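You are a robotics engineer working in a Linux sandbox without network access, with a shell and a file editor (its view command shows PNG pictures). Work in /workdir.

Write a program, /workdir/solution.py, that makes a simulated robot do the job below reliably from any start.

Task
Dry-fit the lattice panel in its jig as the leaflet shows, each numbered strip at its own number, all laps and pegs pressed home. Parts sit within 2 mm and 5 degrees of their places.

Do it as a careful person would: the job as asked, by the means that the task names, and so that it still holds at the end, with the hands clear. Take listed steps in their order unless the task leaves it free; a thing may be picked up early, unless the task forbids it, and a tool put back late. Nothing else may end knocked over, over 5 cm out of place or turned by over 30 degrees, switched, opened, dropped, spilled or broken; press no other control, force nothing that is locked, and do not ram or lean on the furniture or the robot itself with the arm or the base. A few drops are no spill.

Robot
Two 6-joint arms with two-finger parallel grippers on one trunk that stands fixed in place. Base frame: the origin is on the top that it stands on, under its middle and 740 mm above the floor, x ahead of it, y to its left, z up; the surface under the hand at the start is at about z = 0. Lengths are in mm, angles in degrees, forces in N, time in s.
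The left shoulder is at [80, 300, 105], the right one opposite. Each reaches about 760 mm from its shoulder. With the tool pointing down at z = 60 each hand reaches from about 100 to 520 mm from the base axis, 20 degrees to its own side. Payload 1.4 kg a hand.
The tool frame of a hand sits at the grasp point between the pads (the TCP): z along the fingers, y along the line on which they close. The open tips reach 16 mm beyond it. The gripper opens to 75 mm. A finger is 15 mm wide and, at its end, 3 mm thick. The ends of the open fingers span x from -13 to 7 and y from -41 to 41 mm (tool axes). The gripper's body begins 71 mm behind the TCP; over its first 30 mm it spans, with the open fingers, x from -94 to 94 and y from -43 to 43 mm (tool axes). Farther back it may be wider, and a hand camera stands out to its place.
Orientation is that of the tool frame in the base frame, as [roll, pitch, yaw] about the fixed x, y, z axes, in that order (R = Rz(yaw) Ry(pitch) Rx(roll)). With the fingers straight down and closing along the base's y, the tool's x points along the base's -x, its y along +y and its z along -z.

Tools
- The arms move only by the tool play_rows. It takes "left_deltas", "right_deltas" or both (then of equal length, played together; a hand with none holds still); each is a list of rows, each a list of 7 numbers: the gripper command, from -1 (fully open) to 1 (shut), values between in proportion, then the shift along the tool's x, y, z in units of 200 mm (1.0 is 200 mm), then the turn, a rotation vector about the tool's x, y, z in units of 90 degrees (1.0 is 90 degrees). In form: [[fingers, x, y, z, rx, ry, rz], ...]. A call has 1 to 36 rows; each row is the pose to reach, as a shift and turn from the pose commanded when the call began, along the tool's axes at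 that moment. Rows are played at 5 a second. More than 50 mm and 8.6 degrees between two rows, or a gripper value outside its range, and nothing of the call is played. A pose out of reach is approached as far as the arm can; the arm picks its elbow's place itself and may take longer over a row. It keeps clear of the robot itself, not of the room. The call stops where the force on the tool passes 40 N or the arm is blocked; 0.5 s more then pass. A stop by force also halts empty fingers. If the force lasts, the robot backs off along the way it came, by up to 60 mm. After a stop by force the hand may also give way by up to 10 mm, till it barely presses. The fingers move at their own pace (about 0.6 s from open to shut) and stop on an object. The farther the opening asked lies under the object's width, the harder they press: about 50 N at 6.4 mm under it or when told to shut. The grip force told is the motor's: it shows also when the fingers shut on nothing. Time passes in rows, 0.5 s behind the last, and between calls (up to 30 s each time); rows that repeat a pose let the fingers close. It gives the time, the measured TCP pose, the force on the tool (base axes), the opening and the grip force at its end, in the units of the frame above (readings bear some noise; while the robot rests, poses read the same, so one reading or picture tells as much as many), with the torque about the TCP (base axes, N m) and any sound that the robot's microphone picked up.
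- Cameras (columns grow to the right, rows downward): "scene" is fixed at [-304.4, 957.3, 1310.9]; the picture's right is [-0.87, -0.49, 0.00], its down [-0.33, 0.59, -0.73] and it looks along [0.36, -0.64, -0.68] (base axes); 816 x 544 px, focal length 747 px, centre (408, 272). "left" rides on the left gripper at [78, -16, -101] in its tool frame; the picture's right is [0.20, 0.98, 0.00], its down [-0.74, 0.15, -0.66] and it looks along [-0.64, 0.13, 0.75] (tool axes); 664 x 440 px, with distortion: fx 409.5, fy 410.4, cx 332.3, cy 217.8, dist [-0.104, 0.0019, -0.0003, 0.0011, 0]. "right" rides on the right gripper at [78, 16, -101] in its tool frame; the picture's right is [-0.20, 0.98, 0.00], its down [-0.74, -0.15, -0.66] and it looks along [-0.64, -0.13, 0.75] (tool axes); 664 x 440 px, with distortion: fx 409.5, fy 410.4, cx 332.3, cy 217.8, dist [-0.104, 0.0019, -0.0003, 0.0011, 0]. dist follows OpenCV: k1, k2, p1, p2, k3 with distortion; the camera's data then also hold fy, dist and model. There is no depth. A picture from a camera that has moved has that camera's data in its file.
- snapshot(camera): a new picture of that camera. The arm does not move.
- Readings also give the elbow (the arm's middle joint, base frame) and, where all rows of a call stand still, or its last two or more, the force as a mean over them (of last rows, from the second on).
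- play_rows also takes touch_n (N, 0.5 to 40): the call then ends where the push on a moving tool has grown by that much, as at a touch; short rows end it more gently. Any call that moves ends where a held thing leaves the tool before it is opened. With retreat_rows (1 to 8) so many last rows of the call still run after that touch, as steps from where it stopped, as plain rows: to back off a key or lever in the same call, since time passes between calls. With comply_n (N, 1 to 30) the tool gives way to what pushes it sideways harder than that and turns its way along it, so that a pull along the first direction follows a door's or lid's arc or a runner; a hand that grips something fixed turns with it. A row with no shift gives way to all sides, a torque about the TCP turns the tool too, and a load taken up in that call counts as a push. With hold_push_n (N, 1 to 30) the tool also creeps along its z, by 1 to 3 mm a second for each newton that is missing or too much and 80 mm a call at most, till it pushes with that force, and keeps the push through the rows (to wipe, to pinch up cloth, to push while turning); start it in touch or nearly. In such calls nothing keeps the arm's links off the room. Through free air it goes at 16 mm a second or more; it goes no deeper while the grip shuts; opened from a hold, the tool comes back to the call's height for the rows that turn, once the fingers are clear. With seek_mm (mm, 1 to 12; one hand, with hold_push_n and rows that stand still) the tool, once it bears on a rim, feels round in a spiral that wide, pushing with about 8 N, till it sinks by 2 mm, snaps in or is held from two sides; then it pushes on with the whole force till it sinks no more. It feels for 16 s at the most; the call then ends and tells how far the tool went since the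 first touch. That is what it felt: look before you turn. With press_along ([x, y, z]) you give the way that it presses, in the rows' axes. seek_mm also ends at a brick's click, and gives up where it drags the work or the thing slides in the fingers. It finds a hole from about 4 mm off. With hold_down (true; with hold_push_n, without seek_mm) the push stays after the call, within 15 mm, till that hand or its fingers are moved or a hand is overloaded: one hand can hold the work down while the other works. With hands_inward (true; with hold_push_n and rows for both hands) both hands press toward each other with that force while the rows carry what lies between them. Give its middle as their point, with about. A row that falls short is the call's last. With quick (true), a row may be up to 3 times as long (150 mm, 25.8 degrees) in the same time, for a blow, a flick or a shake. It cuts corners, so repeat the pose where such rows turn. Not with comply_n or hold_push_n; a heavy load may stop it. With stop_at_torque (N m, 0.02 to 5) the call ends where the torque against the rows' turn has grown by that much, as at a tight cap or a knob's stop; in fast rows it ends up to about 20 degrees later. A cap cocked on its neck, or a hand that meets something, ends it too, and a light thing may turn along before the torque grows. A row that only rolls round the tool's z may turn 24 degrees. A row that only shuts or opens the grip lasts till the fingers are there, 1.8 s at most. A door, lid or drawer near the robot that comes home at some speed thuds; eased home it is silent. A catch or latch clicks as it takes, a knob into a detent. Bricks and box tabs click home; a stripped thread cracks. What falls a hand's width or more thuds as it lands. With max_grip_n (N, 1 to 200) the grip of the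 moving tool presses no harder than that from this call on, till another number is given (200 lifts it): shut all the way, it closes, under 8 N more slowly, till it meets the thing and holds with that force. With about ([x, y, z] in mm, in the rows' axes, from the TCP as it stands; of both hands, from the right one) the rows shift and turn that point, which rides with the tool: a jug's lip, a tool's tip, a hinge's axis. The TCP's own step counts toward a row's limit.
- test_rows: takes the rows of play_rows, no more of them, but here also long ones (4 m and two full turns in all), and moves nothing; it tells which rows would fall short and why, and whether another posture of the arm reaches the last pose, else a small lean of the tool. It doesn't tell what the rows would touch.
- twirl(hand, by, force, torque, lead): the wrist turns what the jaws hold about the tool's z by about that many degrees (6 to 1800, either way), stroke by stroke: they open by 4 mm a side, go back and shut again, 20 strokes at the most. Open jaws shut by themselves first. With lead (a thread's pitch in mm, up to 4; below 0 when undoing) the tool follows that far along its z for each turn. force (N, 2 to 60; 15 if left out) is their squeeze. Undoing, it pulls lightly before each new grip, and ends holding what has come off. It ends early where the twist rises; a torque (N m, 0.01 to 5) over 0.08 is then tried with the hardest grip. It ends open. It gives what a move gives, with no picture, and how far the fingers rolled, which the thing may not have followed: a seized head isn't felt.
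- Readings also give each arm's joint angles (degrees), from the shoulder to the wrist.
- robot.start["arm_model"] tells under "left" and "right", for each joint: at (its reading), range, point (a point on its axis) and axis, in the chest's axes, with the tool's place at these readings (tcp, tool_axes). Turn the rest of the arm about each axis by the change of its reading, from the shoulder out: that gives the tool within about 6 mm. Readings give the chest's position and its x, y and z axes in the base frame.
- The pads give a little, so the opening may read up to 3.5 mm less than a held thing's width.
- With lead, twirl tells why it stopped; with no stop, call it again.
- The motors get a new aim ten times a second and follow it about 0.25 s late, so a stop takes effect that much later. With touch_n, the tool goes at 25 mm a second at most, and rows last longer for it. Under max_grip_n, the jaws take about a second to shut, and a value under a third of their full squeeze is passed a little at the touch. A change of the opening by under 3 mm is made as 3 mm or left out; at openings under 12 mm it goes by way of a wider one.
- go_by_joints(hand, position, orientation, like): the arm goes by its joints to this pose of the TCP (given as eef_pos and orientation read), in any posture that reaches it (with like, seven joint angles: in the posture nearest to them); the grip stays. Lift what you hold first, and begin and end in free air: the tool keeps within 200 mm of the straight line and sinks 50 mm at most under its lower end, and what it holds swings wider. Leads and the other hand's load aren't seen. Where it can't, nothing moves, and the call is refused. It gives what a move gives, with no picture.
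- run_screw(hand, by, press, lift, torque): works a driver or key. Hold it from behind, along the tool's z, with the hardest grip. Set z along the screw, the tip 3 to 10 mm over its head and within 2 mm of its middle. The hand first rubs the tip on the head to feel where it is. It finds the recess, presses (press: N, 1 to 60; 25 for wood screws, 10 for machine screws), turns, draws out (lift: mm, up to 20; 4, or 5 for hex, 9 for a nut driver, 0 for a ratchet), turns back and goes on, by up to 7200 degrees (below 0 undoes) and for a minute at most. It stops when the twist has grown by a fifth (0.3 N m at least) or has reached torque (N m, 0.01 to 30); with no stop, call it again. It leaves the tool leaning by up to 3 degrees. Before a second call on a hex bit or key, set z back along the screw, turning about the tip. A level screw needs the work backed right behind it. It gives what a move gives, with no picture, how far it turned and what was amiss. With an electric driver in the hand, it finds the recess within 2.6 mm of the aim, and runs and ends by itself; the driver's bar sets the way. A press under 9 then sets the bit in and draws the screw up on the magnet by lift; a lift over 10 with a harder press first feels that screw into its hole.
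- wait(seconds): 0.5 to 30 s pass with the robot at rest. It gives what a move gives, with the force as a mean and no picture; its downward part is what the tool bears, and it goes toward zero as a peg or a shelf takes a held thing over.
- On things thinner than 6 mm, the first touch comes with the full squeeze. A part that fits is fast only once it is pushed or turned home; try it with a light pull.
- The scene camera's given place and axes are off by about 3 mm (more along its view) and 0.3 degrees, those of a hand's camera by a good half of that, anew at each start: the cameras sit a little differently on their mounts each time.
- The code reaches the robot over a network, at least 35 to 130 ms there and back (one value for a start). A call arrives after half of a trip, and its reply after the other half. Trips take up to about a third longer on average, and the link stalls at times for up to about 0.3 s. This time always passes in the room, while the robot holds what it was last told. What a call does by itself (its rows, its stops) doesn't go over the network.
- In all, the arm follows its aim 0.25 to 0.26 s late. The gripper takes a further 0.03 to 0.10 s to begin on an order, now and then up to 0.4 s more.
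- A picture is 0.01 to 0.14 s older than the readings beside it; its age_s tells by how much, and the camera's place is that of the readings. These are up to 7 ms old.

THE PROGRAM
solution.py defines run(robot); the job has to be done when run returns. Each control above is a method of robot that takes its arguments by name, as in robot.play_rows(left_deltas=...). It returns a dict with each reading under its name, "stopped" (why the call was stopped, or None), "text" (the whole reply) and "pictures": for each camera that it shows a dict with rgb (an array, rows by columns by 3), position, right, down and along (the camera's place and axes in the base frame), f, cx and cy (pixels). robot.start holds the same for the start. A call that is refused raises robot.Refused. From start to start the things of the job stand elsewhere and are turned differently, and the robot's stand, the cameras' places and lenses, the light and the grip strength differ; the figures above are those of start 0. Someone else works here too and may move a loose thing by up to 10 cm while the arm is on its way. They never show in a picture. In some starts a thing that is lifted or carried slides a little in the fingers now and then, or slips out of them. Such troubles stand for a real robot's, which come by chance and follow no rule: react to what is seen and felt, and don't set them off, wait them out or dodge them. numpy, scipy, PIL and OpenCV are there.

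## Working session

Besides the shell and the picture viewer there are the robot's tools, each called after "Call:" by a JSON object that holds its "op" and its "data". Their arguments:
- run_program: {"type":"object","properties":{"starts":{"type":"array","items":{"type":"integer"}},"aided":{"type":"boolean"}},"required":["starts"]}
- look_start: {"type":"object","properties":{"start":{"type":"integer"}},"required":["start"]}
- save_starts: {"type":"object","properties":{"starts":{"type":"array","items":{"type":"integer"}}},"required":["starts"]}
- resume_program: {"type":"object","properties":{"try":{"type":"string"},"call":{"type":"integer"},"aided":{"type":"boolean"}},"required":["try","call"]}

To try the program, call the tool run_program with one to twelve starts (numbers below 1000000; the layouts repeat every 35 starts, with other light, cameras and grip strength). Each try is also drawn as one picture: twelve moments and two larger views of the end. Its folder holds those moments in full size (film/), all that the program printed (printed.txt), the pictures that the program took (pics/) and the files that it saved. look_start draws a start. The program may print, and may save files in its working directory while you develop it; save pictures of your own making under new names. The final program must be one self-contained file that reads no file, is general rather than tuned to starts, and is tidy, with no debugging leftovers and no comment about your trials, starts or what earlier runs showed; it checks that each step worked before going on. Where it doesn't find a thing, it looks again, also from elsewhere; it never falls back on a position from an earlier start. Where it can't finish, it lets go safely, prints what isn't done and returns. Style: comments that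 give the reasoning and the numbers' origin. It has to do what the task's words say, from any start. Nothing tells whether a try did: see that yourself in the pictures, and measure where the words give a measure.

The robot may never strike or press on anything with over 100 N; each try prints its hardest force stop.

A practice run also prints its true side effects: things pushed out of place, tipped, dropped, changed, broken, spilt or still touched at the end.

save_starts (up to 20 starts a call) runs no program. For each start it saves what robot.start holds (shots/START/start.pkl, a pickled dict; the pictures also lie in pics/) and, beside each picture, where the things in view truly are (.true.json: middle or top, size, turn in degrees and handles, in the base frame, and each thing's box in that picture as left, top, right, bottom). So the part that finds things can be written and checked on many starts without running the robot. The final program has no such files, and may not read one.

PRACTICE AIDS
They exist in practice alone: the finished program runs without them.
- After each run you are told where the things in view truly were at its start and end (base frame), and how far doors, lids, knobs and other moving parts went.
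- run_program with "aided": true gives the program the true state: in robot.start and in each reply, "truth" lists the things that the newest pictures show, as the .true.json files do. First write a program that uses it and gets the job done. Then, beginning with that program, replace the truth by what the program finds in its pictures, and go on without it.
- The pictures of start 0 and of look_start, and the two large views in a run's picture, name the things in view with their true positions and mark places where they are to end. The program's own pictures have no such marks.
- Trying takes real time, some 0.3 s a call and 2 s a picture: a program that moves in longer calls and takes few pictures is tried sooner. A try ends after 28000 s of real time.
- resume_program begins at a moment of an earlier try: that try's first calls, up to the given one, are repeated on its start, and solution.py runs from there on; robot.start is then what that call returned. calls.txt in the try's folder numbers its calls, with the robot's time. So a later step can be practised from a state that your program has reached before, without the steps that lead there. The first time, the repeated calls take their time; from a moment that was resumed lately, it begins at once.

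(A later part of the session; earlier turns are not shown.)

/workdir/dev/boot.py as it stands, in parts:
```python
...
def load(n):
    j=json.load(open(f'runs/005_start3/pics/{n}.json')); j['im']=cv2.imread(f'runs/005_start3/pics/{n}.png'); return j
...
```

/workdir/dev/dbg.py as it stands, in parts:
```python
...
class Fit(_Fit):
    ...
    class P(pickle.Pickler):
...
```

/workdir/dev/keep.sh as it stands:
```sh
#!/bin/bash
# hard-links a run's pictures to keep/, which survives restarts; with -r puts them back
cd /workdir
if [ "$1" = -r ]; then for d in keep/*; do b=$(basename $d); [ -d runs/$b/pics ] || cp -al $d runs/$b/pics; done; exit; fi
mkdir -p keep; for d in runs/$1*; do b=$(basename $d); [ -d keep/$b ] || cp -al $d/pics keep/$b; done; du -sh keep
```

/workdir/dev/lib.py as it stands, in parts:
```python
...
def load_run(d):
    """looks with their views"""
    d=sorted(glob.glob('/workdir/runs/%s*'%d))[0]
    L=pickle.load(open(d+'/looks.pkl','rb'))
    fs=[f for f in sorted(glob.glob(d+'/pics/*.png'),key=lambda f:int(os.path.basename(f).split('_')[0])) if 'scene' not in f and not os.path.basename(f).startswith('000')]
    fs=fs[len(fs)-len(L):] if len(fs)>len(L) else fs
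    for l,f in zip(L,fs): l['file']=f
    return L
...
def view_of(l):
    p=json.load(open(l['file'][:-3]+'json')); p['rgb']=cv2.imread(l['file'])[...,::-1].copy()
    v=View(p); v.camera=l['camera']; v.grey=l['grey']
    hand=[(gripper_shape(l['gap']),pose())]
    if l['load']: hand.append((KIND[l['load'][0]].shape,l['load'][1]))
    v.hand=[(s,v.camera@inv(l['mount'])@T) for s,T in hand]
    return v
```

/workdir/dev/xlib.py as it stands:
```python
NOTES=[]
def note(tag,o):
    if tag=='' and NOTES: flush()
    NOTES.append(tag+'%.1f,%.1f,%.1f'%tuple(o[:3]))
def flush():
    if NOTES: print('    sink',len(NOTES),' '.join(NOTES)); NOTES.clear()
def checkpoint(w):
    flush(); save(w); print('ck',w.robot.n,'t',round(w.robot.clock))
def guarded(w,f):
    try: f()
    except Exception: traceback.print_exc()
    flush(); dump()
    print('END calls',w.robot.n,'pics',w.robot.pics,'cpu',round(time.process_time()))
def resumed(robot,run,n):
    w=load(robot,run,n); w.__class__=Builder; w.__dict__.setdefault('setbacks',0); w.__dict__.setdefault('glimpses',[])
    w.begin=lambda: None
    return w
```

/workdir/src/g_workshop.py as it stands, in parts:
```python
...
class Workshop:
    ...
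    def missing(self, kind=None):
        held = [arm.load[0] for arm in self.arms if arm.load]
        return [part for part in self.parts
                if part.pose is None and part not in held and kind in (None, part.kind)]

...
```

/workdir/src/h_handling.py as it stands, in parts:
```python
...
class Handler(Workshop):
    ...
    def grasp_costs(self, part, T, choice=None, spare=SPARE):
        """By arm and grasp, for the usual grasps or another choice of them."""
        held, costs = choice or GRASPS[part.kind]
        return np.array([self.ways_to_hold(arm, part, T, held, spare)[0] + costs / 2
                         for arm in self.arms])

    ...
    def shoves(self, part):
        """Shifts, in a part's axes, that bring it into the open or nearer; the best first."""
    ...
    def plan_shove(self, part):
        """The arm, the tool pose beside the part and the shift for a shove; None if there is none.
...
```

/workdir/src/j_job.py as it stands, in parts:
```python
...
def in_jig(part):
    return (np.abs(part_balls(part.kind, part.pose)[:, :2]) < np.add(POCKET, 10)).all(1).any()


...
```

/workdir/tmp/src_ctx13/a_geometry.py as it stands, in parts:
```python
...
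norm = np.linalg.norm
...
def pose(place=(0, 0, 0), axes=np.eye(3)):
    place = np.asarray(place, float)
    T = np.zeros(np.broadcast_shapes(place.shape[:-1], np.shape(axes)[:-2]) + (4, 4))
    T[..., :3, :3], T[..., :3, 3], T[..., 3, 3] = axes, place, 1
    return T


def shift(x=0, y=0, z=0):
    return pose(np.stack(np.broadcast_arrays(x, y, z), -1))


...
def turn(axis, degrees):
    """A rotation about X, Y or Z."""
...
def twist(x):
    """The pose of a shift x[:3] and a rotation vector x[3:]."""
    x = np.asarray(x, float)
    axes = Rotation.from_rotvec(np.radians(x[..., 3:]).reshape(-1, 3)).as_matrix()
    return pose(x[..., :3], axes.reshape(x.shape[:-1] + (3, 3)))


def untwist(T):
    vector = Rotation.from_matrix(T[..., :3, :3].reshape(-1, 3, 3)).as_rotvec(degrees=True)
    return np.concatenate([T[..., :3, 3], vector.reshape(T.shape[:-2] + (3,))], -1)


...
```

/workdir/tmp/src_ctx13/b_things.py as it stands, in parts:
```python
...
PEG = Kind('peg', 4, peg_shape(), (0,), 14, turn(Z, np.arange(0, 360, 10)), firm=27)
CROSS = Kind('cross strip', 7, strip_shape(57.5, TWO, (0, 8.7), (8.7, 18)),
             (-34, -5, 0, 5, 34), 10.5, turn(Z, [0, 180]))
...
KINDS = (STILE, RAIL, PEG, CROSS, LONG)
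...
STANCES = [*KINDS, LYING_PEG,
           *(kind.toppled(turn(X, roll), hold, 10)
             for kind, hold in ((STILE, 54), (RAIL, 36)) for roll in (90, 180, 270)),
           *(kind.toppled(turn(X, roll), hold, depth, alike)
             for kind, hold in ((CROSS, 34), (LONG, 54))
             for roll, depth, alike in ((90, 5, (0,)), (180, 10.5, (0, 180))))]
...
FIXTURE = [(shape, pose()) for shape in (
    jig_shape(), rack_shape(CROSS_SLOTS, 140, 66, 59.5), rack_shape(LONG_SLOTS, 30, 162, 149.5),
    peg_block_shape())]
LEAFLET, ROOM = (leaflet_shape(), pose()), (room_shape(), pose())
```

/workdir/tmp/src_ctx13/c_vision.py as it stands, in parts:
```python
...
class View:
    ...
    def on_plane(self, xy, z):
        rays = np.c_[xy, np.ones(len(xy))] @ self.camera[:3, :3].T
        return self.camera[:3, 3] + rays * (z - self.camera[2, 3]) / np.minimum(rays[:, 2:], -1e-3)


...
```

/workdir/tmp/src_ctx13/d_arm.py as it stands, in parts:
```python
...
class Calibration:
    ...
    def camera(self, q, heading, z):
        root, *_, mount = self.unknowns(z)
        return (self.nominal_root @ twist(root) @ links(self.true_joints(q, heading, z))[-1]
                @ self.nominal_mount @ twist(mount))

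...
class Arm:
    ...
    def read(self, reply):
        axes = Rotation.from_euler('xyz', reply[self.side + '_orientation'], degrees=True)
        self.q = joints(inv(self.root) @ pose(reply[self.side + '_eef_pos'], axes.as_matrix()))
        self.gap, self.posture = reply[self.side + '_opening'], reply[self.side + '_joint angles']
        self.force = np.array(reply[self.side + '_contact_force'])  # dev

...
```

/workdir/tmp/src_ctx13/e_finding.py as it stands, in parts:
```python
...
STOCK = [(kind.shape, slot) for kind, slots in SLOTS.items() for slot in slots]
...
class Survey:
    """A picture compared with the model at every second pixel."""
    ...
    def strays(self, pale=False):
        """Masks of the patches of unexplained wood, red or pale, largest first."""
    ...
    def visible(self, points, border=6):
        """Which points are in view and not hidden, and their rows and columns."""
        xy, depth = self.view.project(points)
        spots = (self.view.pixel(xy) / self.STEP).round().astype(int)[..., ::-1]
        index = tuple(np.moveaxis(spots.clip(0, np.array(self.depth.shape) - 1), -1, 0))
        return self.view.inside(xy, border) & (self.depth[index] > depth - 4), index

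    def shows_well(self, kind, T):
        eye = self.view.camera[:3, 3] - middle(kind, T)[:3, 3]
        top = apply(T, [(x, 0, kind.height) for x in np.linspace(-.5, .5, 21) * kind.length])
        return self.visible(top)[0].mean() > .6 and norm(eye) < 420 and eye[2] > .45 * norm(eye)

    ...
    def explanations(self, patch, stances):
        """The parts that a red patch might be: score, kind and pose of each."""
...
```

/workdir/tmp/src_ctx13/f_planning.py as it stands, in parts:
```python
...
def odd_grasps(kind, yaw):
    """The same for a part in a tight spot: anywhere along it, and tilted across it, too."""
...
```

```bash
cd /workdir; rm -rf keep/045*; dev/keep.sh 047; python3 dev/story.py 047_start19 0 2000 'in hand|refit' | grep -E "peg|pe\[|pinch|tamp|DROP|LET" | cut -c1-190 | sed -n 1,75p
```

```text
620M	keep
  TRUE 10 peg [-43 405  23] yaw -90 tilt 0
  TRUE 10 peg [  2 405  23] yaw -90 tilt 0
  TRUE 10 peg [ 47 405  23] yaw -90 tilt 0
  TRUE 24 peg [ 92 405  23] yaw -90 tilt 0
103 DROPPED stile [-66 0.5 31 -0.4 0 -90]
226 plan 1.8 peg right [-3.2 0 38 0 160 0] [-42 405 5 0 0 0] -> goal [67 -157 12 0 0 0]
  TRUE 237 peg [-42 406  56] yaw -91 tilt 0
  TRUE 240 peg [  68 -156   63] yaw 179 tilt 0
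260 plan 2 peg right [-3.2 0 38 0 160 0] [2.5 405 5 0 0 0] -> goal [-67 -157 12 0 0 0]
  TRUE 263 peg [  67 -157   30] yaw 179 tilt 1
  TRUE 271 peg [  3 406  57] yaw -91 tilt 0
  TRUE 274 peg [ -67 -156   62] yaw 138 tilt 0
303 plan 1.7 peg left [-3.2 0 38 0 160 0] [92 405 5 0 0 0] -> goal [67 157 12 0 0 0]
  TRUE 308 peg [ -68 -157   30] yaw 136 tilt 0
  TRUE 315 peg [ 92 406  54] yaw -91 tilt 1
  TRUE 318 peg [ 68 158  60] yaw -120 tilt 0
321 LET GO peg 0 5
Setback: the peg has slipped out of the fingers.
322 DROPPED peg [67 157 23 0.1 -0.2 -30]
  TRUE 344 peg [ 69 160  42] yaw -107 tilt 13
394 pinch [67 157 26] [-17 25 0] -2.5
411 plan 1.5 peg left [-0.2 0 37 0 180 0] [48 405 5 0 0 0] -> goal [-67 157 12 0 0 0]
  TRUE 416 peg [ 66 158  37] yaw -107 tilt 6
  TRUE 423 peg [ 48 404  53] yaw -93 tilt 0
  TRUE 426 peg [-68 158  60] yaw -142 tilt 0
  TRUE 445 peg [-68 157  30] yaw -143 tilt 0
482 seating 10 st[-0.3 -0.2]0.1 st[-0.6 0.3]0.1 ra[-0.2 -0.2]0.1 ra[-0.1 -0.2]0.1 pe[0.2 -0.8 1.1]0.7 pe[-0.4 -0.7 -0.8]0.7 pe[-0.5 -0.5 -0.8]0.8 pe[7.2 -4.7 -4]0.7
491 tamped peg 0 -9.9
506 seating 3 pe[1.2 -4 -4.9]0.8
515 tamped peg 0 -12
533 seating 4 pe[7.1 -4.3 -7.1]0.7
791 seating 12 st[-0.1 0.1]0.1 st[-0.2 0]0.1 ra[-0.3 -0.2]0.1 ra[0 -0.3]0.1 pe[0.5 -0.8 0.4]0.8 pe[-0.1 0.2 0]0.8 pe[-0.2 -0.6 -0.6]0.7 pe[7.1 -5.3 -6.2]0.8 cr[-0.1 0]0.1 cr[-0.1 -0.1]0.1 cr
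800 tamped peg 0 -12
813 seating 3 pe[6.9 -5.3 -6.4]0.8
824 tamped peg 0 -11
847 seating 4 pe[-4.6 -3.5 -3.8]0.8
947 seating 11 st[0 -0.1]0.1 st[-0.2 0]0.1 ra[-0.3 -0.2]0.1 ra[-0.1 -0.3]0.1 pe[0.6 -0.5 0.4]0.8 pe[-0.3 0.4 -0.1]0.8 pe[0 -0.4 -0.1]0.7 pe[7 -6.2 -5]0.8 cr[0 -0.2]0.1 cr[0.1 -0.1]0.1 cr[0.1
956 tamped peg 0 -9.8
968 seating 3 pe[6 -5.9 -6.4]0.8
977 tamped peg 0 -12
994 seating 4 pe[6.7 -6.3 -6.7]0.7
Not done: a peg may not be home.
```

```bash
cd /workdir && python3 dev/story.py 047_start19 318 416 | cut -c1-200; echo; python3 dev/story.py 047_start20 0 2000 'in hand' | awk '/DROPPED peg/{f=1} f' | grep -v "TRUE.*\(stile\|rail\)" | cut -c1-150 | sed -n 1,60p
```

```text
318 in hand [-0.1 0.2 0 0 0 0] 0 23 | [-0.8 0.2 -3.3 0 1.8 0] 0.1 26
sink 1 -0.5,-0.3,20
321 LET GO peg 0 5
Setback: the peg has slipped out of the fingers.
322 DROPPED peg [67 157 23 0.1 -0.2 -30]
  TRUE 344 peg [ 69 160  42] yaw -107 tilt 13
394 pinch [67 157 26] [-17 25 0] -2.5
395 gripped [-0.1 -0.2 -0.8 0 0 0] 6.4 [0.7 0.5 -0.1]
sink 5 ~0.3,-0.1,13 ~0.8,-0.3,9 ~0.5,0.1,8.2 ~-0.4,-0.9,7.9 P-0.4,-0.8,7
411 plan 1.5 peg left [-0.2 0 37 0 180 0] [48 405 5 0 0 0] -> goal [-67 157 12 0 0 0]
  TRUE 416 peg [ 66 158  37] yaw -107 tilt 6
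416 refit [0.7 -0.4 0 0 0 -0.1]

339 DROPPED peg [89 60 112 -2.9 4 -69]
  TRUE 344 peg [  66 -156   30] yaw 155 tilt 0
  TRUE 344 peg [112 194   4] yaw -89 tilt 90
379 plan 1.4 peg left [-1.8 0 38 0 170 0] [48 405 5 0 0 0] -> goal [-67 157 12 0 0 0]
382 refit [-0.5 0.1 0.6 0 0 0]
387 gripped [0.4 0 0.1 -0.1 0.1 -0.2] 6.5 [-0.1 -0.7 0.8]
  TRUE 389 peg [ 47 405  53] yaw -91 tilt 0
389 LET GO peg 10 17
Setback: the peg has slipped out of the fingers.
390 DROPPED peg [-63 162 45 0.1 0.2 -39]
  TRUE 399 peg [-49 302  16] yaw -5 tilt 90
416 plan 2 peg left [1.3 0 38 0 -170 0] [92 405 5 0 0 0] -> goal [-67 157 12 0 0 0]
Setback: the peg is not where it was.
420 plan 1.6 peg left [1.3 0 38 0 -170 0] [92 405 5 0 0 0] -> goal [-67 157 12 0 0 0]
Setback: the peg is not where it was.
424 plan 3 peg left [-3.2 0 38 0 160 0] [92 405 5 0 0 0] -> goal [-67 157 12 0 0 0]
427 refit [0.5 -0.1 -0.3 0 0 0]
432 gripped [0.8 -0.6 0.1 0.1 0.2 0] 6.7 [0.2 0.1 -0.3]
sink 8 -0.8,0.4,18 v0.1,0.5,15 ~0.6,-1,13 p0.2,-1.9,5.4 v0.7,-1.4,5.5 ~0.6,-0.6,5.8 p-0.3,-2.1,-2.2 P-0.1,-1.4,-1.8
454 aside peg 5 [111 194 0.4 0 4.5 -1.1] [6.6 0 18 0 160 0] 9 2.2
457 refit [1.9 0.4 -0.8 0 -4.4 0.5]
463 gripped [-1.4 -0.4 -0.7 0.1 -0.3 -0.2] 6.5 [0.8 0 1.6]
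  TRUE 465 peg [110 195  31] yaw -88 tilt 91
472 gripped [0.2 1.1 0.2 0 0.2 -0.1] 6.5 [0.2 0.5 0.8]
  TRUE 475 peg [ 52 114 222] yaw 62 tilt 114
  TRUE 480 peg [ 156 -183   49] yaw -26 tilt 180
485 down [-1.3 -0.4 -0.9 -0.2 0.1 0.2] [1 0.6 3]
490 plan 1.1 peg right [-1.8 0 38 0 170 0] [159 -186 0 0 0 170] -> goal [-67 -157 12 0 0 0]
  TRUE 493 peg [ 158 -185   18] yaw -26 tilt 180
493 refit [0.9 -0.5 -0.5 0 -0.1 0.3]
498 gripped [-0.5 0.7 -0.3 -0.1 -0.1 0.1] 6.7 [-0.3 0.5 -0.2]
  TRUE 500 peg [ 157 -184   46] yaw -26 tilt 180
  TRUE 503 peg [ -67 -156   62] yaw -46 tilt 180
sink 6 0.6,0,19 v-0.2,0.5,12 v-0.2,0.5,3.5 ~-0.5,1.3,3.4 p-0.4,1.5,-0.2 P-0.3,1.2,-0.3
519 aside peg 5 [-49 302 13 1.8 -2 83] [8.6 0 18 0 170 0] 9 3.4
  TRUE 524 peg [ -68 -157   30] yaw -46 tilt 180
524 refit [-0.1 -0.5 -0.1 0.1 -1.9 2.4]
530 gripped [0.4 -3.8 0.2 0.8 0.1 -1.5] 13 [-0.8 -0.5 -0.8]
Setback: the fingers did not close on the peg.
606 aside peg 5 [-50 304 13 1.7 1.6 -91] [8.6 0 18 0 170 0] 9 3.4
610 refit [0.5 0.1 0.4 0 -1.8 0.7]
616 gripped [0.7 -2.6 0.9 0.8 0.1 -0.4] 13 [-0.4 0.5 0]
Setback: the fingers did not close on the peg.
650 aside peg 5 [-49 304 13 0.5 0.5 -90] [8.6 0 18 0 170 0] 9 4
655 refit [0 -0.2 -0.4 0 -1.3 1]
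661 gripped [1.1 2.2 1.4 -0.6 0.1 0.3] 13 [-0.9 0.3 -0.1]
Setback: the fingers did not close on the peg.
673 aside peg 5 [-50 303 13 3.1 -3 91] [4.8 0 18 0 150 0] 9 4.1
678 refit [-0.3 -0.2 0.2 0 7.5 -0.3]
684 gripped [1.4 2.7 -0.3 -0.5 0.3 0.6] 13 [-0.1 -0.1 0.1]
Setback: the fingers did not close on the peg.
701 aside peg 5 [-50 304 12 2.7 2.7 -91] [-13 0 18 0 170 0] 9 4
706 refit [0.6 0.1 -0.3 0 -5 1.5]
712 gripped [1.2 1.9 1.5 -0.3 0 0.2] 13 [-1 -0.4 0.7]
Setback: the fingers did not close on the peg.
  TRUE 747 peg [-68 157  30] yaw -140 tilt 0
762 aside peg 5 [-50 302 14 3.2 -3.2 89] [8.6 0 18 0 170 0] 9 3.5
765 refit [0.5 0.3 -0.3 0.1 3.2 2.1]
771 gripped [0.1 -3 1.5 0.8 0.1 0.2] 13 [0.4 -0.9 0.5]
Setback: the fingers did not close on the peg.
```

```bash
cd /workdir && python3 dev/story.py 047_start23 0 2000 'in hand|gripped|sink' | grep -v "TRUE.*\(stile\|rail\|peg\)" | cut -c1-150 | tail -32; echo; python3 dev/story.py 047_start21 0 2000 'in hand|gripped|sink|refit' | grep -v "TRUE.*\(stile\|rail\|peg\)" | cut -c1-150 | grep -B6 -A3 "no cross" | head -50
```

```text
Setback: the cross strip has slipped out of the fingers.
644 DROPPED cross strip [28 1.9 76 -0.6 1.7 14]
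  TRUE 649 cross [126  53   3] yaw -90 tilt 90
658 plan 2.8 cross strip right [-0.2 0 24 0 180 0] [-16 290 7 0 0 90] -> goal [0 -72 12 0 0 0]
663 refit [-0.3 0 -0.1 0 0 0]
  TRUE 670 cross [-15 291  49] yaw -90 tilt 0
  TRUE 673 cross [  0 -71  56] yaw -180 tilt 0
676 LET GO cross strip 0 4
Setback: the cross strip has slipped out of the fingers.
677 DROPPED cross strip [1 -72 24 -0.2 0.1 0.1]
  TRUE 683 cross [ -2 -72  29] yaw 179 tilt 8
687 plan 2.3 cross strip right [34 0 24 0 180 0] [-2.8 -72 20 14 -0.4 179] -> goal [0 -72 12 0 0 0]
691 refit [0.2 0.4 -0.4 0.2 1 0.1]
  TRUE 698 cross [ -1 -72  57] yaw 179 tilt 5
  TRUE 701 cross [  1 -73  53] yaw 180 tilt 2
704 LET GO cross strip 0 4
Setback: the cross strip has slipped out of the fingers.
705 DROPPED cross strip [0.5 -71 23 0.3 -0.1 180]
  TRUE 713 cross [  0 -72  21] yaw -180 tilt 0
718 plan 2.1 cross strip right [4.8 0 24 0 180 0] [3.6 -77 22 1.8 -2.5 -1.2] -> goal [0 -72 12 0 0 0]
Setback: the cross strip is not where it was.
728 plan 3.1 cross strip right [1.6 0 24 0 -170 0] [6.1 -75 23 1.1 -2.2 -0.5] -> goal [0 -72 12 0 0 0]
Setback: the cross strip is not where it was.
Setback: no cross strip is found that can be brought to its place.
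Setback: no cross strip is found that can be brought to its place.
Setback: no cross strip is found that can be brought to its place.
Setback: no cross strip is found that can be brought to its place.
Setback: no cross strip is found that can be brought to its place.
Setback: no cross strip is found that can be brought to its place.
Giving up: the cross strips could not be fitted
Not done: cross strip (1), cross strip (5), cross strip (6), cross strip (7), long strip (far), long strip (near).
END calls 940 pics 177 cpu 154

1025 aside cross strip 12 [-290 43 -0.1 0.1 -0.1 -158] [-37 0 18 0 170 0] 9 1
  TRUE 1029 cross [ -1 -72  21] yaw 0 tilt 0
  TRUE 1036 cross [-290   43   35] yaw 22 tilt 90
  TRUE 1046 cross [ -6 190 121] yaw -51 tilt 48
  TRUE 1051 cross [214 437  42] yaw -15 tilt 1
1056 down [0.6 0.6 -1.3 0 0 -0.1] [-0.4 0 2.1]
Setback: no cross strip is found that can be brought to its place.
  TRUE 1067 cross [215 439   9] yaw -15 tilt 0
Setback: no cross strip is found that can be brought to its place.
Setback: no cross strip is found that can be brought to its place.
Setback: no cross strip is found that can be brought to its place.
Setback: no cross strip is found that can be brought to its place.
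Setback: no cross strip is found that can be brought to its place.
Setback: no cross strip is found that can be brought to its place.
Setback: no cross strip is found that can be brought to its place.
1337 plan 7.6 cross strip left [-0.2 0 24 0 180 0] [217 438 0 0 0 165] -> stop [-144 268 0 0 0 105]
  TRUE 1347 cross [214 438  37] yaw -15 tilt 0
  TRUE 1350 cross [-144  268   43] yaw -75 tilt 0
```

```bash
cd /workdir && cat dev/lib.py; sed -n 1,30p dev/pegset.py; grep -n "parts" dev/dbg.py dev/xlib.py | head
```

```text
import glob, pickle, json, sys, time, os
for _f in sorted(glob.glob('/workdir/src/[a-z]_*.py')): exec(compile(open(_f).read(),_f,'exec'))
np.set_printoptions(precision=2, suppress=True, linewidth=200)
JIG=pickle.load(open('/workdir/tmp/jig.pkl','rb'))
def draw(view,fits,scale=2,rot=True):
    im=cv2.resize(view.rgb[...,::-1].astype('u1'),None,fx=scale,fy=scale,interpolation=cv2.INTER_CUBIC)
    for f in fits:
        if not f.count: continue
        for p,w in zip(view.pixel(f.edges.xy),f.weights):
            cv2.circle(im,tuple(np.rint(((p+.5)*scale-.5)*16).astype(int)),18,(0,255,0) if w>.4 else (0,200,255) if w>.1 else (255,0,255),-1,cv2.LINE_AA,4)
    return cv2.rotate(im,cv2.ROTATE_180) if rot else im
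def mont(ims,cols,out='/workdir/tmp/a.png'):
    h=max(i.shape[0] for i in ims); w=max(i.shape[1] for i in ims)
    ims=[cv2.copyMakeBorder(i,0,h-i.shape[0],0,w-i.shape[1],0) for i in ims]
    while len(ims)%cols: ims.append(np.zeros_like(ims[0]))
    cv2.imwrite(out,np.vstack([np.hstack(ims[i:i+cols]) for i in range(0,len(ims),cols)]))
def load_run(d):
    """looks with their views"""
    d=sorted(glob.glob('/workdir/runs/%s*'%d))[0]
    L=pickle.load(open(d+'/looks.pkl','rb'))
    fs=[f for f in sorted(glob.glob(d+'/pics/*.png'),key=lambda f:int(os.path.basename(f).split('_')[0])) if 'scene' not in f and not os.path.basename(f).startswith('000')]
    fs=fs[len(fs)-len(L):] if len(fs)>len(L) else fs
    for l,f in zip(L,fs): l['file']=f
    return L
KIND={k.name:k for k in KINDS}
def view_of(l):
    p=json.load(open(l['file'][:-3]+'json')); p['rgb']=cv2.imread(l['file'])[...,::-1].copy()
    v=View(p); v.camera=l['camera']; v.grey=l['grey']
    hand=[(gripper_shape(l['gap']),pose())]
    if l['load']: hand.append((KIND[l['load'][0]].shape,l['load'][1]))
    v.hand=[(s,v.camera@inv(l['mount'])@T) for s,T in hand]
    return v
# dropped pegs of run 043: true poses and the looks after the drops
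exec(open('/workdir/dev/lib.py').read())
def trace(*a): pass
def pegset(run='043'):
    out=[]
    for d in sorted(glob.glob('/workdir/runs/%s_*'%run),key=lambda d:int(d.split('start')[1])):
        s=int(d.split('start')[1]); c=np.r_[JIG[s%35][:2],0.]
        L=pickle.load(open(d+'/looks.pkl','rb'))
        fs=[f for f in sorted(glob.glob(d+'/pics/*.png'),key=lambda f:int(os.path.basename(f).split('_')[0])) if 'scene' not in f and not os.path.basename(f).startswith('000')]
        for l,f in zip(L,fs[len(fs)-len(L):]): l['file']=f
        ck=max(int(f.split('ck_')[1][:-4]) for f in glob.glob(d+'/ck_*.pkl'))
        L=[l for l in L if l['n']>ck]; pegs=[]
        for l in L:
            for t in l['truth']:
                if t['name']=='corner peg':
                    p=np.array(t['centre'])-c
                    if all(norm(p-q[0])>4 for q in pegs): pegs.append((p,t))
        out.append((s,ck,L,pegs))
    return out
if __name__=='__main__' and len(sys.argv)>1 and sys.argv[1]=='show':
    ims=[]
    for s,ck,L,pegs in pegset():
        V=[view_of(l) for l in L]
        for p,t in pegs:
            print(s,ck,p,t['yaw'],t['tilt'],t['foot_top_z'])
            best=None
            for v in V:
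                xy,dep=v.project(p+np.array([[0,0,0],[15,15,0],[-15,15,0],[15,-15,0],[-15,-15,0]]))
                e=v.camera[:3,3]-p; q=e[2]/norm(e)**2
                if v.inside(xy,5).all() and (cast(v.camera,v.hand,xy)[0]>dep).all() and (best is None or q>best[0]): best=q,v
dev/dbg.py:37:        parts=[(STANCES.index(p.kind),p.pose,p.fitted) for p in self.parts],truth=self.robot.truth,base=self.base))
dev/dbg.py:42:    for p in w.parts: print('  ',p.kind.name,None if p.pose is None else untwist(p.pose),p.number or '','fitted' if p.fitted else '')
```

```bash
cd /workdir && cat > dev/ident.py <<'EOF'
# offline: what the looks of a run make of the red wood near a point. usage: RUN_startS from to x y kindname
exec(open('/workdir/dev/lib.py').read())
def trace(*a): pass
run,a,b,x,y,name=sys.argv[1:7]; L=[l for l in load_run(run) if int(a)<=l['n']<=int(b)]; P=np.array([float(x),float(y),8])
for l in L:
    v=view_of(l); things=FIXTURE+[LEAFLET]+[(STANCES[k].shape,T) for k,T,f in l['parts'] if T is not None and norm(T[:2,3]-P[:2])>20]
    s=Survey(v,things)
    if not s.visible(P[None]+(0,0,12))[0][0]: continue
    ps=[p for p in s.strays() if norm(v.on_plane(s.rays[p],10)[:,:2]-P[:2],axis=1).min()<30]
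    out=[]
    for p in ps[:1]:
        f=sorted(s.explanations(p,[k for k in STANCES if k.upright is not PEG and (k in KINDS or k.name==name)]),key=lambda e:-e[0])[:3]
        out=[(int(sc),STANCES.index(k),untwist(T).round().astype(int).tolist(),bool(s.shows_well(k,T))) for sc,k,T in f]
    print(l['n'],os.path.basename(l['file'])[:-4],(v.camera[:3,3]-P).astype(int),[int(s.area[p].sum()) for p in ps],out)
EOF
python3 dev/ident.py 047_start23 645 800 126 53 "cross strip" | cut -c1-220
```

```text
649 701_right [-72 -62 304] [1929] [(43, 13, [119, 53, 1, 30, 30, 86], True), (35, 12, [126, 53, 0, 0, 0, -90], True), (33, 12, [126, 53, -1, 0, 0, -90], True)]
652 704_right [106  50 297] [2006] [(57, 12, [126, 53, 0, 1, -1, -90], True), (55, 12, [126, 53, 0, 1, -1, -90], True), (54, 3, [136, 53, 0, 0, 0, 90], True)]
658 710_left [-120  195  243] [1510] [(36, 12, [126, 53, -1, 0, 0, -90], True), (36, 12, [125, 53, 0, 0, 0, -90], True), (35, 12, [126, 52, -2, -2, 1, -90], True)]
673 725_right [-205 -108  161] [730] [(20, 12, [126, 54, 0, 0, 0, -90], True), (19, 12, [127, 54, -1, -1, 1, -90], True), (17, 13, [117, 50, -1, 0, 0, 90], True)]
687 740_right [-108 -173  287] [1716] [(39, 12, [126, 54, 0, 0, 0, -90], True), (38, 12, [126, 54, 0, 0, 0, -90], True), (36, 12, [126, 54, -1, 0, 0, -90], True)]
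691 744_right [-151 -107  172] [980] [(22, 12, [126, 54, 0, 0, 0, -90], True), (22, 12, [126, 53, 0, 0, 0, -90], True), (22, 12, [125, 53, 0, 0, 0, -90], True)]
698 751_right [-155 -108  170] [1012] [(29, 13, [118, 50, 1, 5, 5, 90], True), (27, 12, [126, 54, -1, 1, 0, -89], True), (27, 12, [126, 54, 0, 0, 0, -90], True)]
701 754_right [-167 -109  161] [911] [(24, 12, [126, 54, 0, 0, 0, -90], True), (23, 12, [126, 54, -1, 1, 0, -90], True), (12, 12, [126, 54, 0, 0, 0, 90], True)]
721 774_right [-200 -115  167] [812] [(9, 13, [120, 41, 1, -12, -12, 89], True), (9, 13, [120, 50, 1, -10, -11, 90], True), (8, 4, [120, 79, 1, -12, -12, 89], False)]
731 784_right [-181 -113  181] [824] [(29, 13, [123, 65, 1, -14, -14, 89], True), (28, 4, [123, 75, 1, -14, -14, 89], False), (28, 13, [123, 41, 1, -14, -14, 89], True)]
739 792_right [ -78 -198  171] [1328] [(57, 12, [126, 54, 0, 0, 0, -90], True), (57, 12, [126, 54, 0, 0, 0, -90], True), (57, 12, [126, 55, -1, 0, 1, -90], True)]
753 807_right [-89 -29 224] [1311] [(43, 12, [126, 53, -1, 0, 0, -90], True), (42, 12, [126, 53, 0, 0, 0, -90], True), (25, 12, [126, 53, 0, 0, 0, 90], True)]
760 814_right [ -71 -220  175] [1365] [(60, 12, [126, 55, -1, 0, 1, -90], True), (55, 12, [126, 54, 0, 0, 0, -90], True), (55, 12, [126, 54, 0, 0, 0, -90], True)]
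780 835_right [ -73 -228  192] [1389] [(48, 12, [126, 53, 0, 0, 0, -90], True), (48, 12, [126, 53, 0, 0, 0, -90], True), (41, 12, [126, 54, -1, 0, 0, -90], True)]
793 848_right [-190 -211  168] [615] [(18, 12, [127, 54, -1, -1, 1, -90], True), (17, 12, [126, 54, 0, 0, 0, -90], True), (10, 12, [127, 57, -1, -2, -1, 88], True)]
796 851_right [-119 -122  203] [1526] [(40, 12, [126, 54, 0, 0, 0, -90], True), (40, 12, [126, 54, -1, -1, 1, -90], True), (40, 12, [126, 54, -1, -1, 1, -90], True)]
799 854_right [-139 -240  168] [953] [(34, 12, [126, 53, 0, 0, 0, -90], True), (33, 12, [126, 54, 0, 0, 0, -90], True), (19, 12, [126, 53, 0, 0, 0, 90], True)]
```

```bash
cd /workdir && grep -n "def save" -A22 dev/dbg.py; sed -n 1,25p dev/mock.py; ls runs/047_start23/ck_* | sed 's/.*ck_//' | sort -n | tail -9 | tr '\n' ' '
```

```text
46:def save(w):
47-    names=_cls()
48-    class P(pickle.Pickler):
49-        def persistent_id(s,o):
50-            if isinstance(o,Kind): return ('kind',STANCES.index(o))
51-            if isinstance(o,Shape) and any(o is k.shape for k in KINDS): return ('shape',[k.shape for k in KINDS].index(o))
52-            if isinstance(o,np.ndarray) and any(o is T for _,T in STOCK): return ('slot',[o is T for _,T in STOCK].index(True))
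53-            if isinstance(o,Spy): return ('robot',)
54-            if isinstance(o,type) and o.__name__ in names: return ('class',o.__name__)
55-    keep={}
56-    for k,v in w.views.items():
57-        keep[k]=dict(v.__dict__)
58-        for a in ('rgb','ycc','hue'): v.__dict__.pop(a,None)
59-        v.hand=[]
60-    b=w.__dict__.pop('begin',None)
61-    with open('ck_%d.pkl'%w.robot.n,'wb') as f: P(f).dump(w)
62-    for k,v in w.views.items(): v.__dict__.update(keep[k])
63-def load(robot,run,n):
64-    names=_cls(); spy=Spy(robot); spy.n=n; SPY[0]=spy
65-    class U(pickle.Unpickler):
66-        def persistent_load(s,p): return (STANCES[p[1]] if isinstance(p[1],int) else {k.name:k for k in KINDS}[p[1]]) if p[0]=='kind' else KINDS[p[1]].shape if p[0]=='shape' else STOCK[p[1]][1] if p[0]=='slot' else spy if p[0]=='robot' else names[p[1]]
67-    return U(open(sorted(glob.glob('/workdir/runs/%s*/ck_%d.pkl'%(run,n)))[0],'rb')).load()
68-def fresh(robot,cls):
exec(open('/workdir/dev/lib.py').read())
def trace(*a): pass
NAMES={'frame stile':STILE,'frame rail':RAIL,'corner peg':PEG,'numbered cross strip':CROSS,'long notched strip':LONG}
class Fake:
    Refused=KeyError
    def __init__(s,n): s.start=pickle.load(open('/workdir/shots/%d/start.pkl'%n,'rb'))
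def mock(n,seed=None):
    w=Builder(Fake(n)); w.base=inv(shift(*JIG[n]))
    w.views={name: View(p) for name,p in w.robot.start['pictures'].items()}
    rs=np.random.default_rng(seed)
    for a in w.arms:
        a.calibration=Calibration(w.base@a.root,MOUNTS[a.side]); a.calibration.sightings=[(np.zeros(6),)]*3
        if seed is not None: a.calibration.z=rs.normal(size=30)*.8
        a.q=a.plan=a.aim=w.parking(a); a.adrift=False
        def play(aims,a=a): a.q=a.aim=a.plan; a.gap=a.load[0].kind.width if a.load else a.opening
        a.play=play; a.anchor=lambda: None
    seen=[]
    for f in glob.glob('/workdir/shots/%d/pics/*.true.json'%n):
        for t in json.load(open(f))['things']:
            k=(t['name'],tuple(t['centre']),t['yaw'])
            if t['name'] in NAMES and k not in seen: seen.append(k)
    for name,c,yaw in seen:
        kind=NAMES[name]; T=w.base@shift(c[0],c[1],round(c[2]-kind.height/2))@turn(Z,yaw)
        for slot in SLOTS.get(kind,[]):
            if norm(slot[:3,3]-T[:3,3])<5: T=slot
677.pkl 705.pkl 721.pkl 731.pkl 767.pkl 799.pkl 832.pkl 865.pkl 899.pkl 
```

```bash
cd /workdir && cat > dev/ck.py <<'EOF'
# offline: ck(run, n) gives the Builder as it was at that checkpoint (no robot)
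exec(open('/workdir/dev/lib.py').read())
def trace(*a): print(*a)
def ck(run,n):
    class U(pickle.Unpickler):
        def persistent_load(s,p): return STANCES[p[1]] if p[0]=='kind' else KINDS[p[1]].shape if p[0]=='shape' else STOCK[p[1]][1] if p[0]=='slot' else None if p[0]=='robot' else globals()[p[1]]
    return U(open('/workdir/runs/%s/ck_%d.pkl'%(run,n),'rb')).load()
def loose(w): return [(STANCES.index(p.kind),untwist(p.pose).round().astype(int).tolist(),p.number) for p in w.parts if p.loose]
EOF
cat > tmp/t1.py <<'EOF'
exec(open('/workdir/dev/ck.py').read())
for n in (731,767,832):
    w=ck('047_start23',n); print(n,[x for x in loose(w) if x[0]!=4])
w=ck('047_start23',767)
for p in w.parts:
    if p.loose and in_jig(p): p.pose=None
p=w.missing(CROSS)[0]; p.kind=STANCES[12]
for T in (shift(126,53,0)@turn(Z,-90), twist([126,55,-1,0,1,-90])):
    p.pose=T
    print([x.round() for x in w.shoves(p)]); r=w.plan_shove(p); print(r and (r[0].side,untwist(r[1]),r[2]))
for n in (1067,1130):
  try: print(loose(ck('047_start21',min(int(f.split('ck_')[1][:-4]) for f in glob.glob('/workdir/runs/047_start21/ck_*') if int(f.split('ck_')[1][:-4])>=n))))
  except Exception as e: print(e)
EOF
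python3 tmp/t1.py; python3 dev/ident.py 047_start23 710 770 0 -72 "cross strip" | cut -c1-220
```

```text
731 [(3, [-16, -72, 21, -3, 9, 0], None), (3, [66, 290, 7, 0, 0, 90], 7), (12, [126, 53, -1, 0, 0, -90], None), (3, [-143, 360, 0, 0, 0, 0], 1)]
767 [(3, [-16, -72, 21, -3, 9, 0], None), (3, [66, 290, 7, 0, 0, 90], 7), (12, [126, 53, -1, 0, 0, -90], None), (3, [-143, 360, 0, 0, 0, 0], 1)]
832 [(3, [-16, -72, 21, -3, 9, 0], None), (3, [66, 290, 7, 0, 0, 90], 7), (12, [126, 53, -1, 0, 0, -90], None), (3, [-143, 360, 0, 0, 0, 0], 1)]
[array([30.,  0.,  0.]), array([-30.,   0.,   0.]), array([55.,  0.,  0.]), array([80.,  0.,  0.]), array([-55.,   0.,   0.]), array([105.,   0.,   0.]), array([-80.,   0.,   0.]), array([-105.,    0.,    0.])]
None
[array([30.,  0.,  0.]), array([-30.,   0.,   0.]), array([55.,  0.,  0.]), array([80.,  0.,  0.]), array([-55.,   0.,   0.]), array([105.,   0.,   0.]), array([-80.,   0.,   0.]), array([-105.,    0.,    0.])]
None
[(3, [217, 438, 0, 0, 0, 165], None), (4, [151, 0, 7, 0, 0, 90], None), (4, [189, 0, 7, 0, 0, 90], None)]
[(3, [217, 438, 0, 0, 0, 165], None), (4, [151, 0, 7, 0, 0, 90], None), (4, [189, 0, 7, 0, 0, 90], None)]
718 771_right [  80 -134  267] [1057] [(32, 3, [4, -77, 22, 2, -3, -1], True), (32, 3, [4, -77, 22, 2, -2, -1], True), (14, 13, [1, -79, 26, 2, 0, 0], True)]
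721 774_right [-74   9 167] [471] [(21, 3, [-1, -72, 20, -2, -7, 0], True), (20, 3, [14, -72, 20, -2, -9, 0], True)]
725 778_right [  1 129 239] [1132] [(16, 3, [-1, -65, 25, -4, 0, 0], True), (12, 13, [-3, -65, 26, -4, 0, 0], True)]
728 781_right [135 -67 272] [707] [(29, 3, [6, -75, 23, 1, -2, -1], True), (18, 3, [7, -76, 28, 0, 0, 0], True), (17, 3, [7, -76, 28, 0, 0, 0], True)]
731 784_right [-55  11 181] [581] [(32, 13, [0, -72, 14, -2, 0, 0], True), (27, 3, [-16, -72, 21, -3, 9, 0], True), (27, 3, [6, -72, 20, -3, -9, 0], True)]
736 789_right [-14   2 247] [533] []
739 792_right [ 47 -73 171] [1019] []
743 797_right [-24  -3 232] [601] [(13, 13, [-12, -75, 18, -8, 9, 1], True), (6, 4, [89, -73, 27, 0, -2, 0], False), (5, 13, [-7, -72, 19, 0, 8, 0], True)]
746 800_right [  8 101 197] [1210] []
750 804_right [-58  16 199] [584] [(23, 3, [0, -72, 12, 0, 0, 0], True), (22, 3, [0, -72, 12, 0, 0, 0], True), (20, 13, [0, -72, 13, 0, 0, 0], True)]
753 807_right [ 36  95 224] [1003] [(18, 4, [94, -66, 27, -2, -4, 2], False), (13, 13, [-4, -67, 25, -3, 0, 0], True), (13, 4, [93, -65, 29, -3, -4, 2], False)]
757 811_right [-26  31 235] [452] [(0, 4, [-73, -190, 36, 17, -6, 81], False)]
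760 814_right [ 54 -95 175] [942] [(10, 13, [0, -80, 22, -1, 8, 179], True), (8, 4, [76, -84, 27, -2, 15, 179], False)]
764 818_right [ 10 -33 223] [763] [(35, 3, [0, -72, 12, 0, 0, 0], True), (34, 3, [0, -72, 12, 0, -1, 0], True), (32, 3, [-1, -73, 14, 0, 6, 1], True)]
767 821_right [-28  98 201] [1128] []
770 824_right [-105   45  167] [735] [(37, 3, [-3, -71, 17, -1, 1, 0], True), (36, 3, [-4, -71, 17, 1, 2, 180], True), (24, 3, [-7, -71, 17, 13, 2, 177], True)]
```

```bash
cd /workdir && cat > tmp/t1.py <<'EOF'
exec(open('/workdir/dev/ck.py').read())
w=ck('047_start23',767)
p=[p for p in w.parts if p.kind is STANCES[12]][0]
for i in range(8):
    c=[w.grasp_costs(p,p.pose).min(), w.grasp_costs(p,p.pose,odd_grasps(p.kind,0),4.5).min()]
    print(untwist(p.pose).round(),c)
    if np.isfinite(min(c)): break
    r=w.plan_shove(p); print('  ',r and (r[0].side,untwist(r[1]),r[2]))
    if not r: break
    p.pose=p.pose@pose(r[2])
EOF
python3 tmp/t1.py
```

```text
[126.  53.  -1.  -0.  -0. -90.] [np.float64(inf), np.float64(inf)]
   ('right', array([ -67.42,   -0.16,   19.06, -165.42,   18.9 ,   18.44]), array([30.,  0.,  0.]))
[126.  23.  -1.  -0.  -0. -90.] [np.float64(inf), np.float64(inf)]
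   ('right', array([ 71.13,  -0.59,  18.1 , 177.06,  26.56,   1.06]), array([-30.,   0.,   0.]))
[126.  53.  -1.  -0.  -0. -90.] [np.float64(inf), np.float64(inf)]
   ('right', array([ -65.86,    0.42,   19.12, -157.67,   81.71,   29.24]), array([30.,  0.,  0.]))
[126.  23.  -1.  -0.  -0. -90.] [np.float64(inf), np.float64(inf)]
   ('right', array([  71.61,   -0.74,   18.22,   48.09, -171.43,   -0.4 ]), array([-30.,   0.,   0.]))
[126.  53.  -1.  -0.  -0. -90.] [np.float64(inf), np.float64(inf)]
   ('right', array([ -65.58,    0.4 ,   19.05, -155.01,   53.55,   13.1 ]), array([30.,  0.,  0.]))
[126.  23.  -1.  -0.  -0. -90.] [np.float64(inf), np.float64(inf)]
   ('right', array([  70.26,   -0.56,   18.14, -173.73,   35.71,   -1.26]), array([-30.,   0.,   0.]))
[126.  53.  -1.  -0.  -0. -90.] [np.float64(inf), np.float64(inf)]
   ('right', array([ -65.1 ,   -0.82,   18.84, -161.66,   23.42,   10.8 ]), array([30.,  0.,  0.]))
[126.  23.  -1.  -0.  -0. -90.] [np.float64(inf), np.float64(inf)]
   ('right', array([  68.94,   -1.78,   18.43, -168.51,   52.22,   -6.09]), array([-30.,   0.,   0.]))
```

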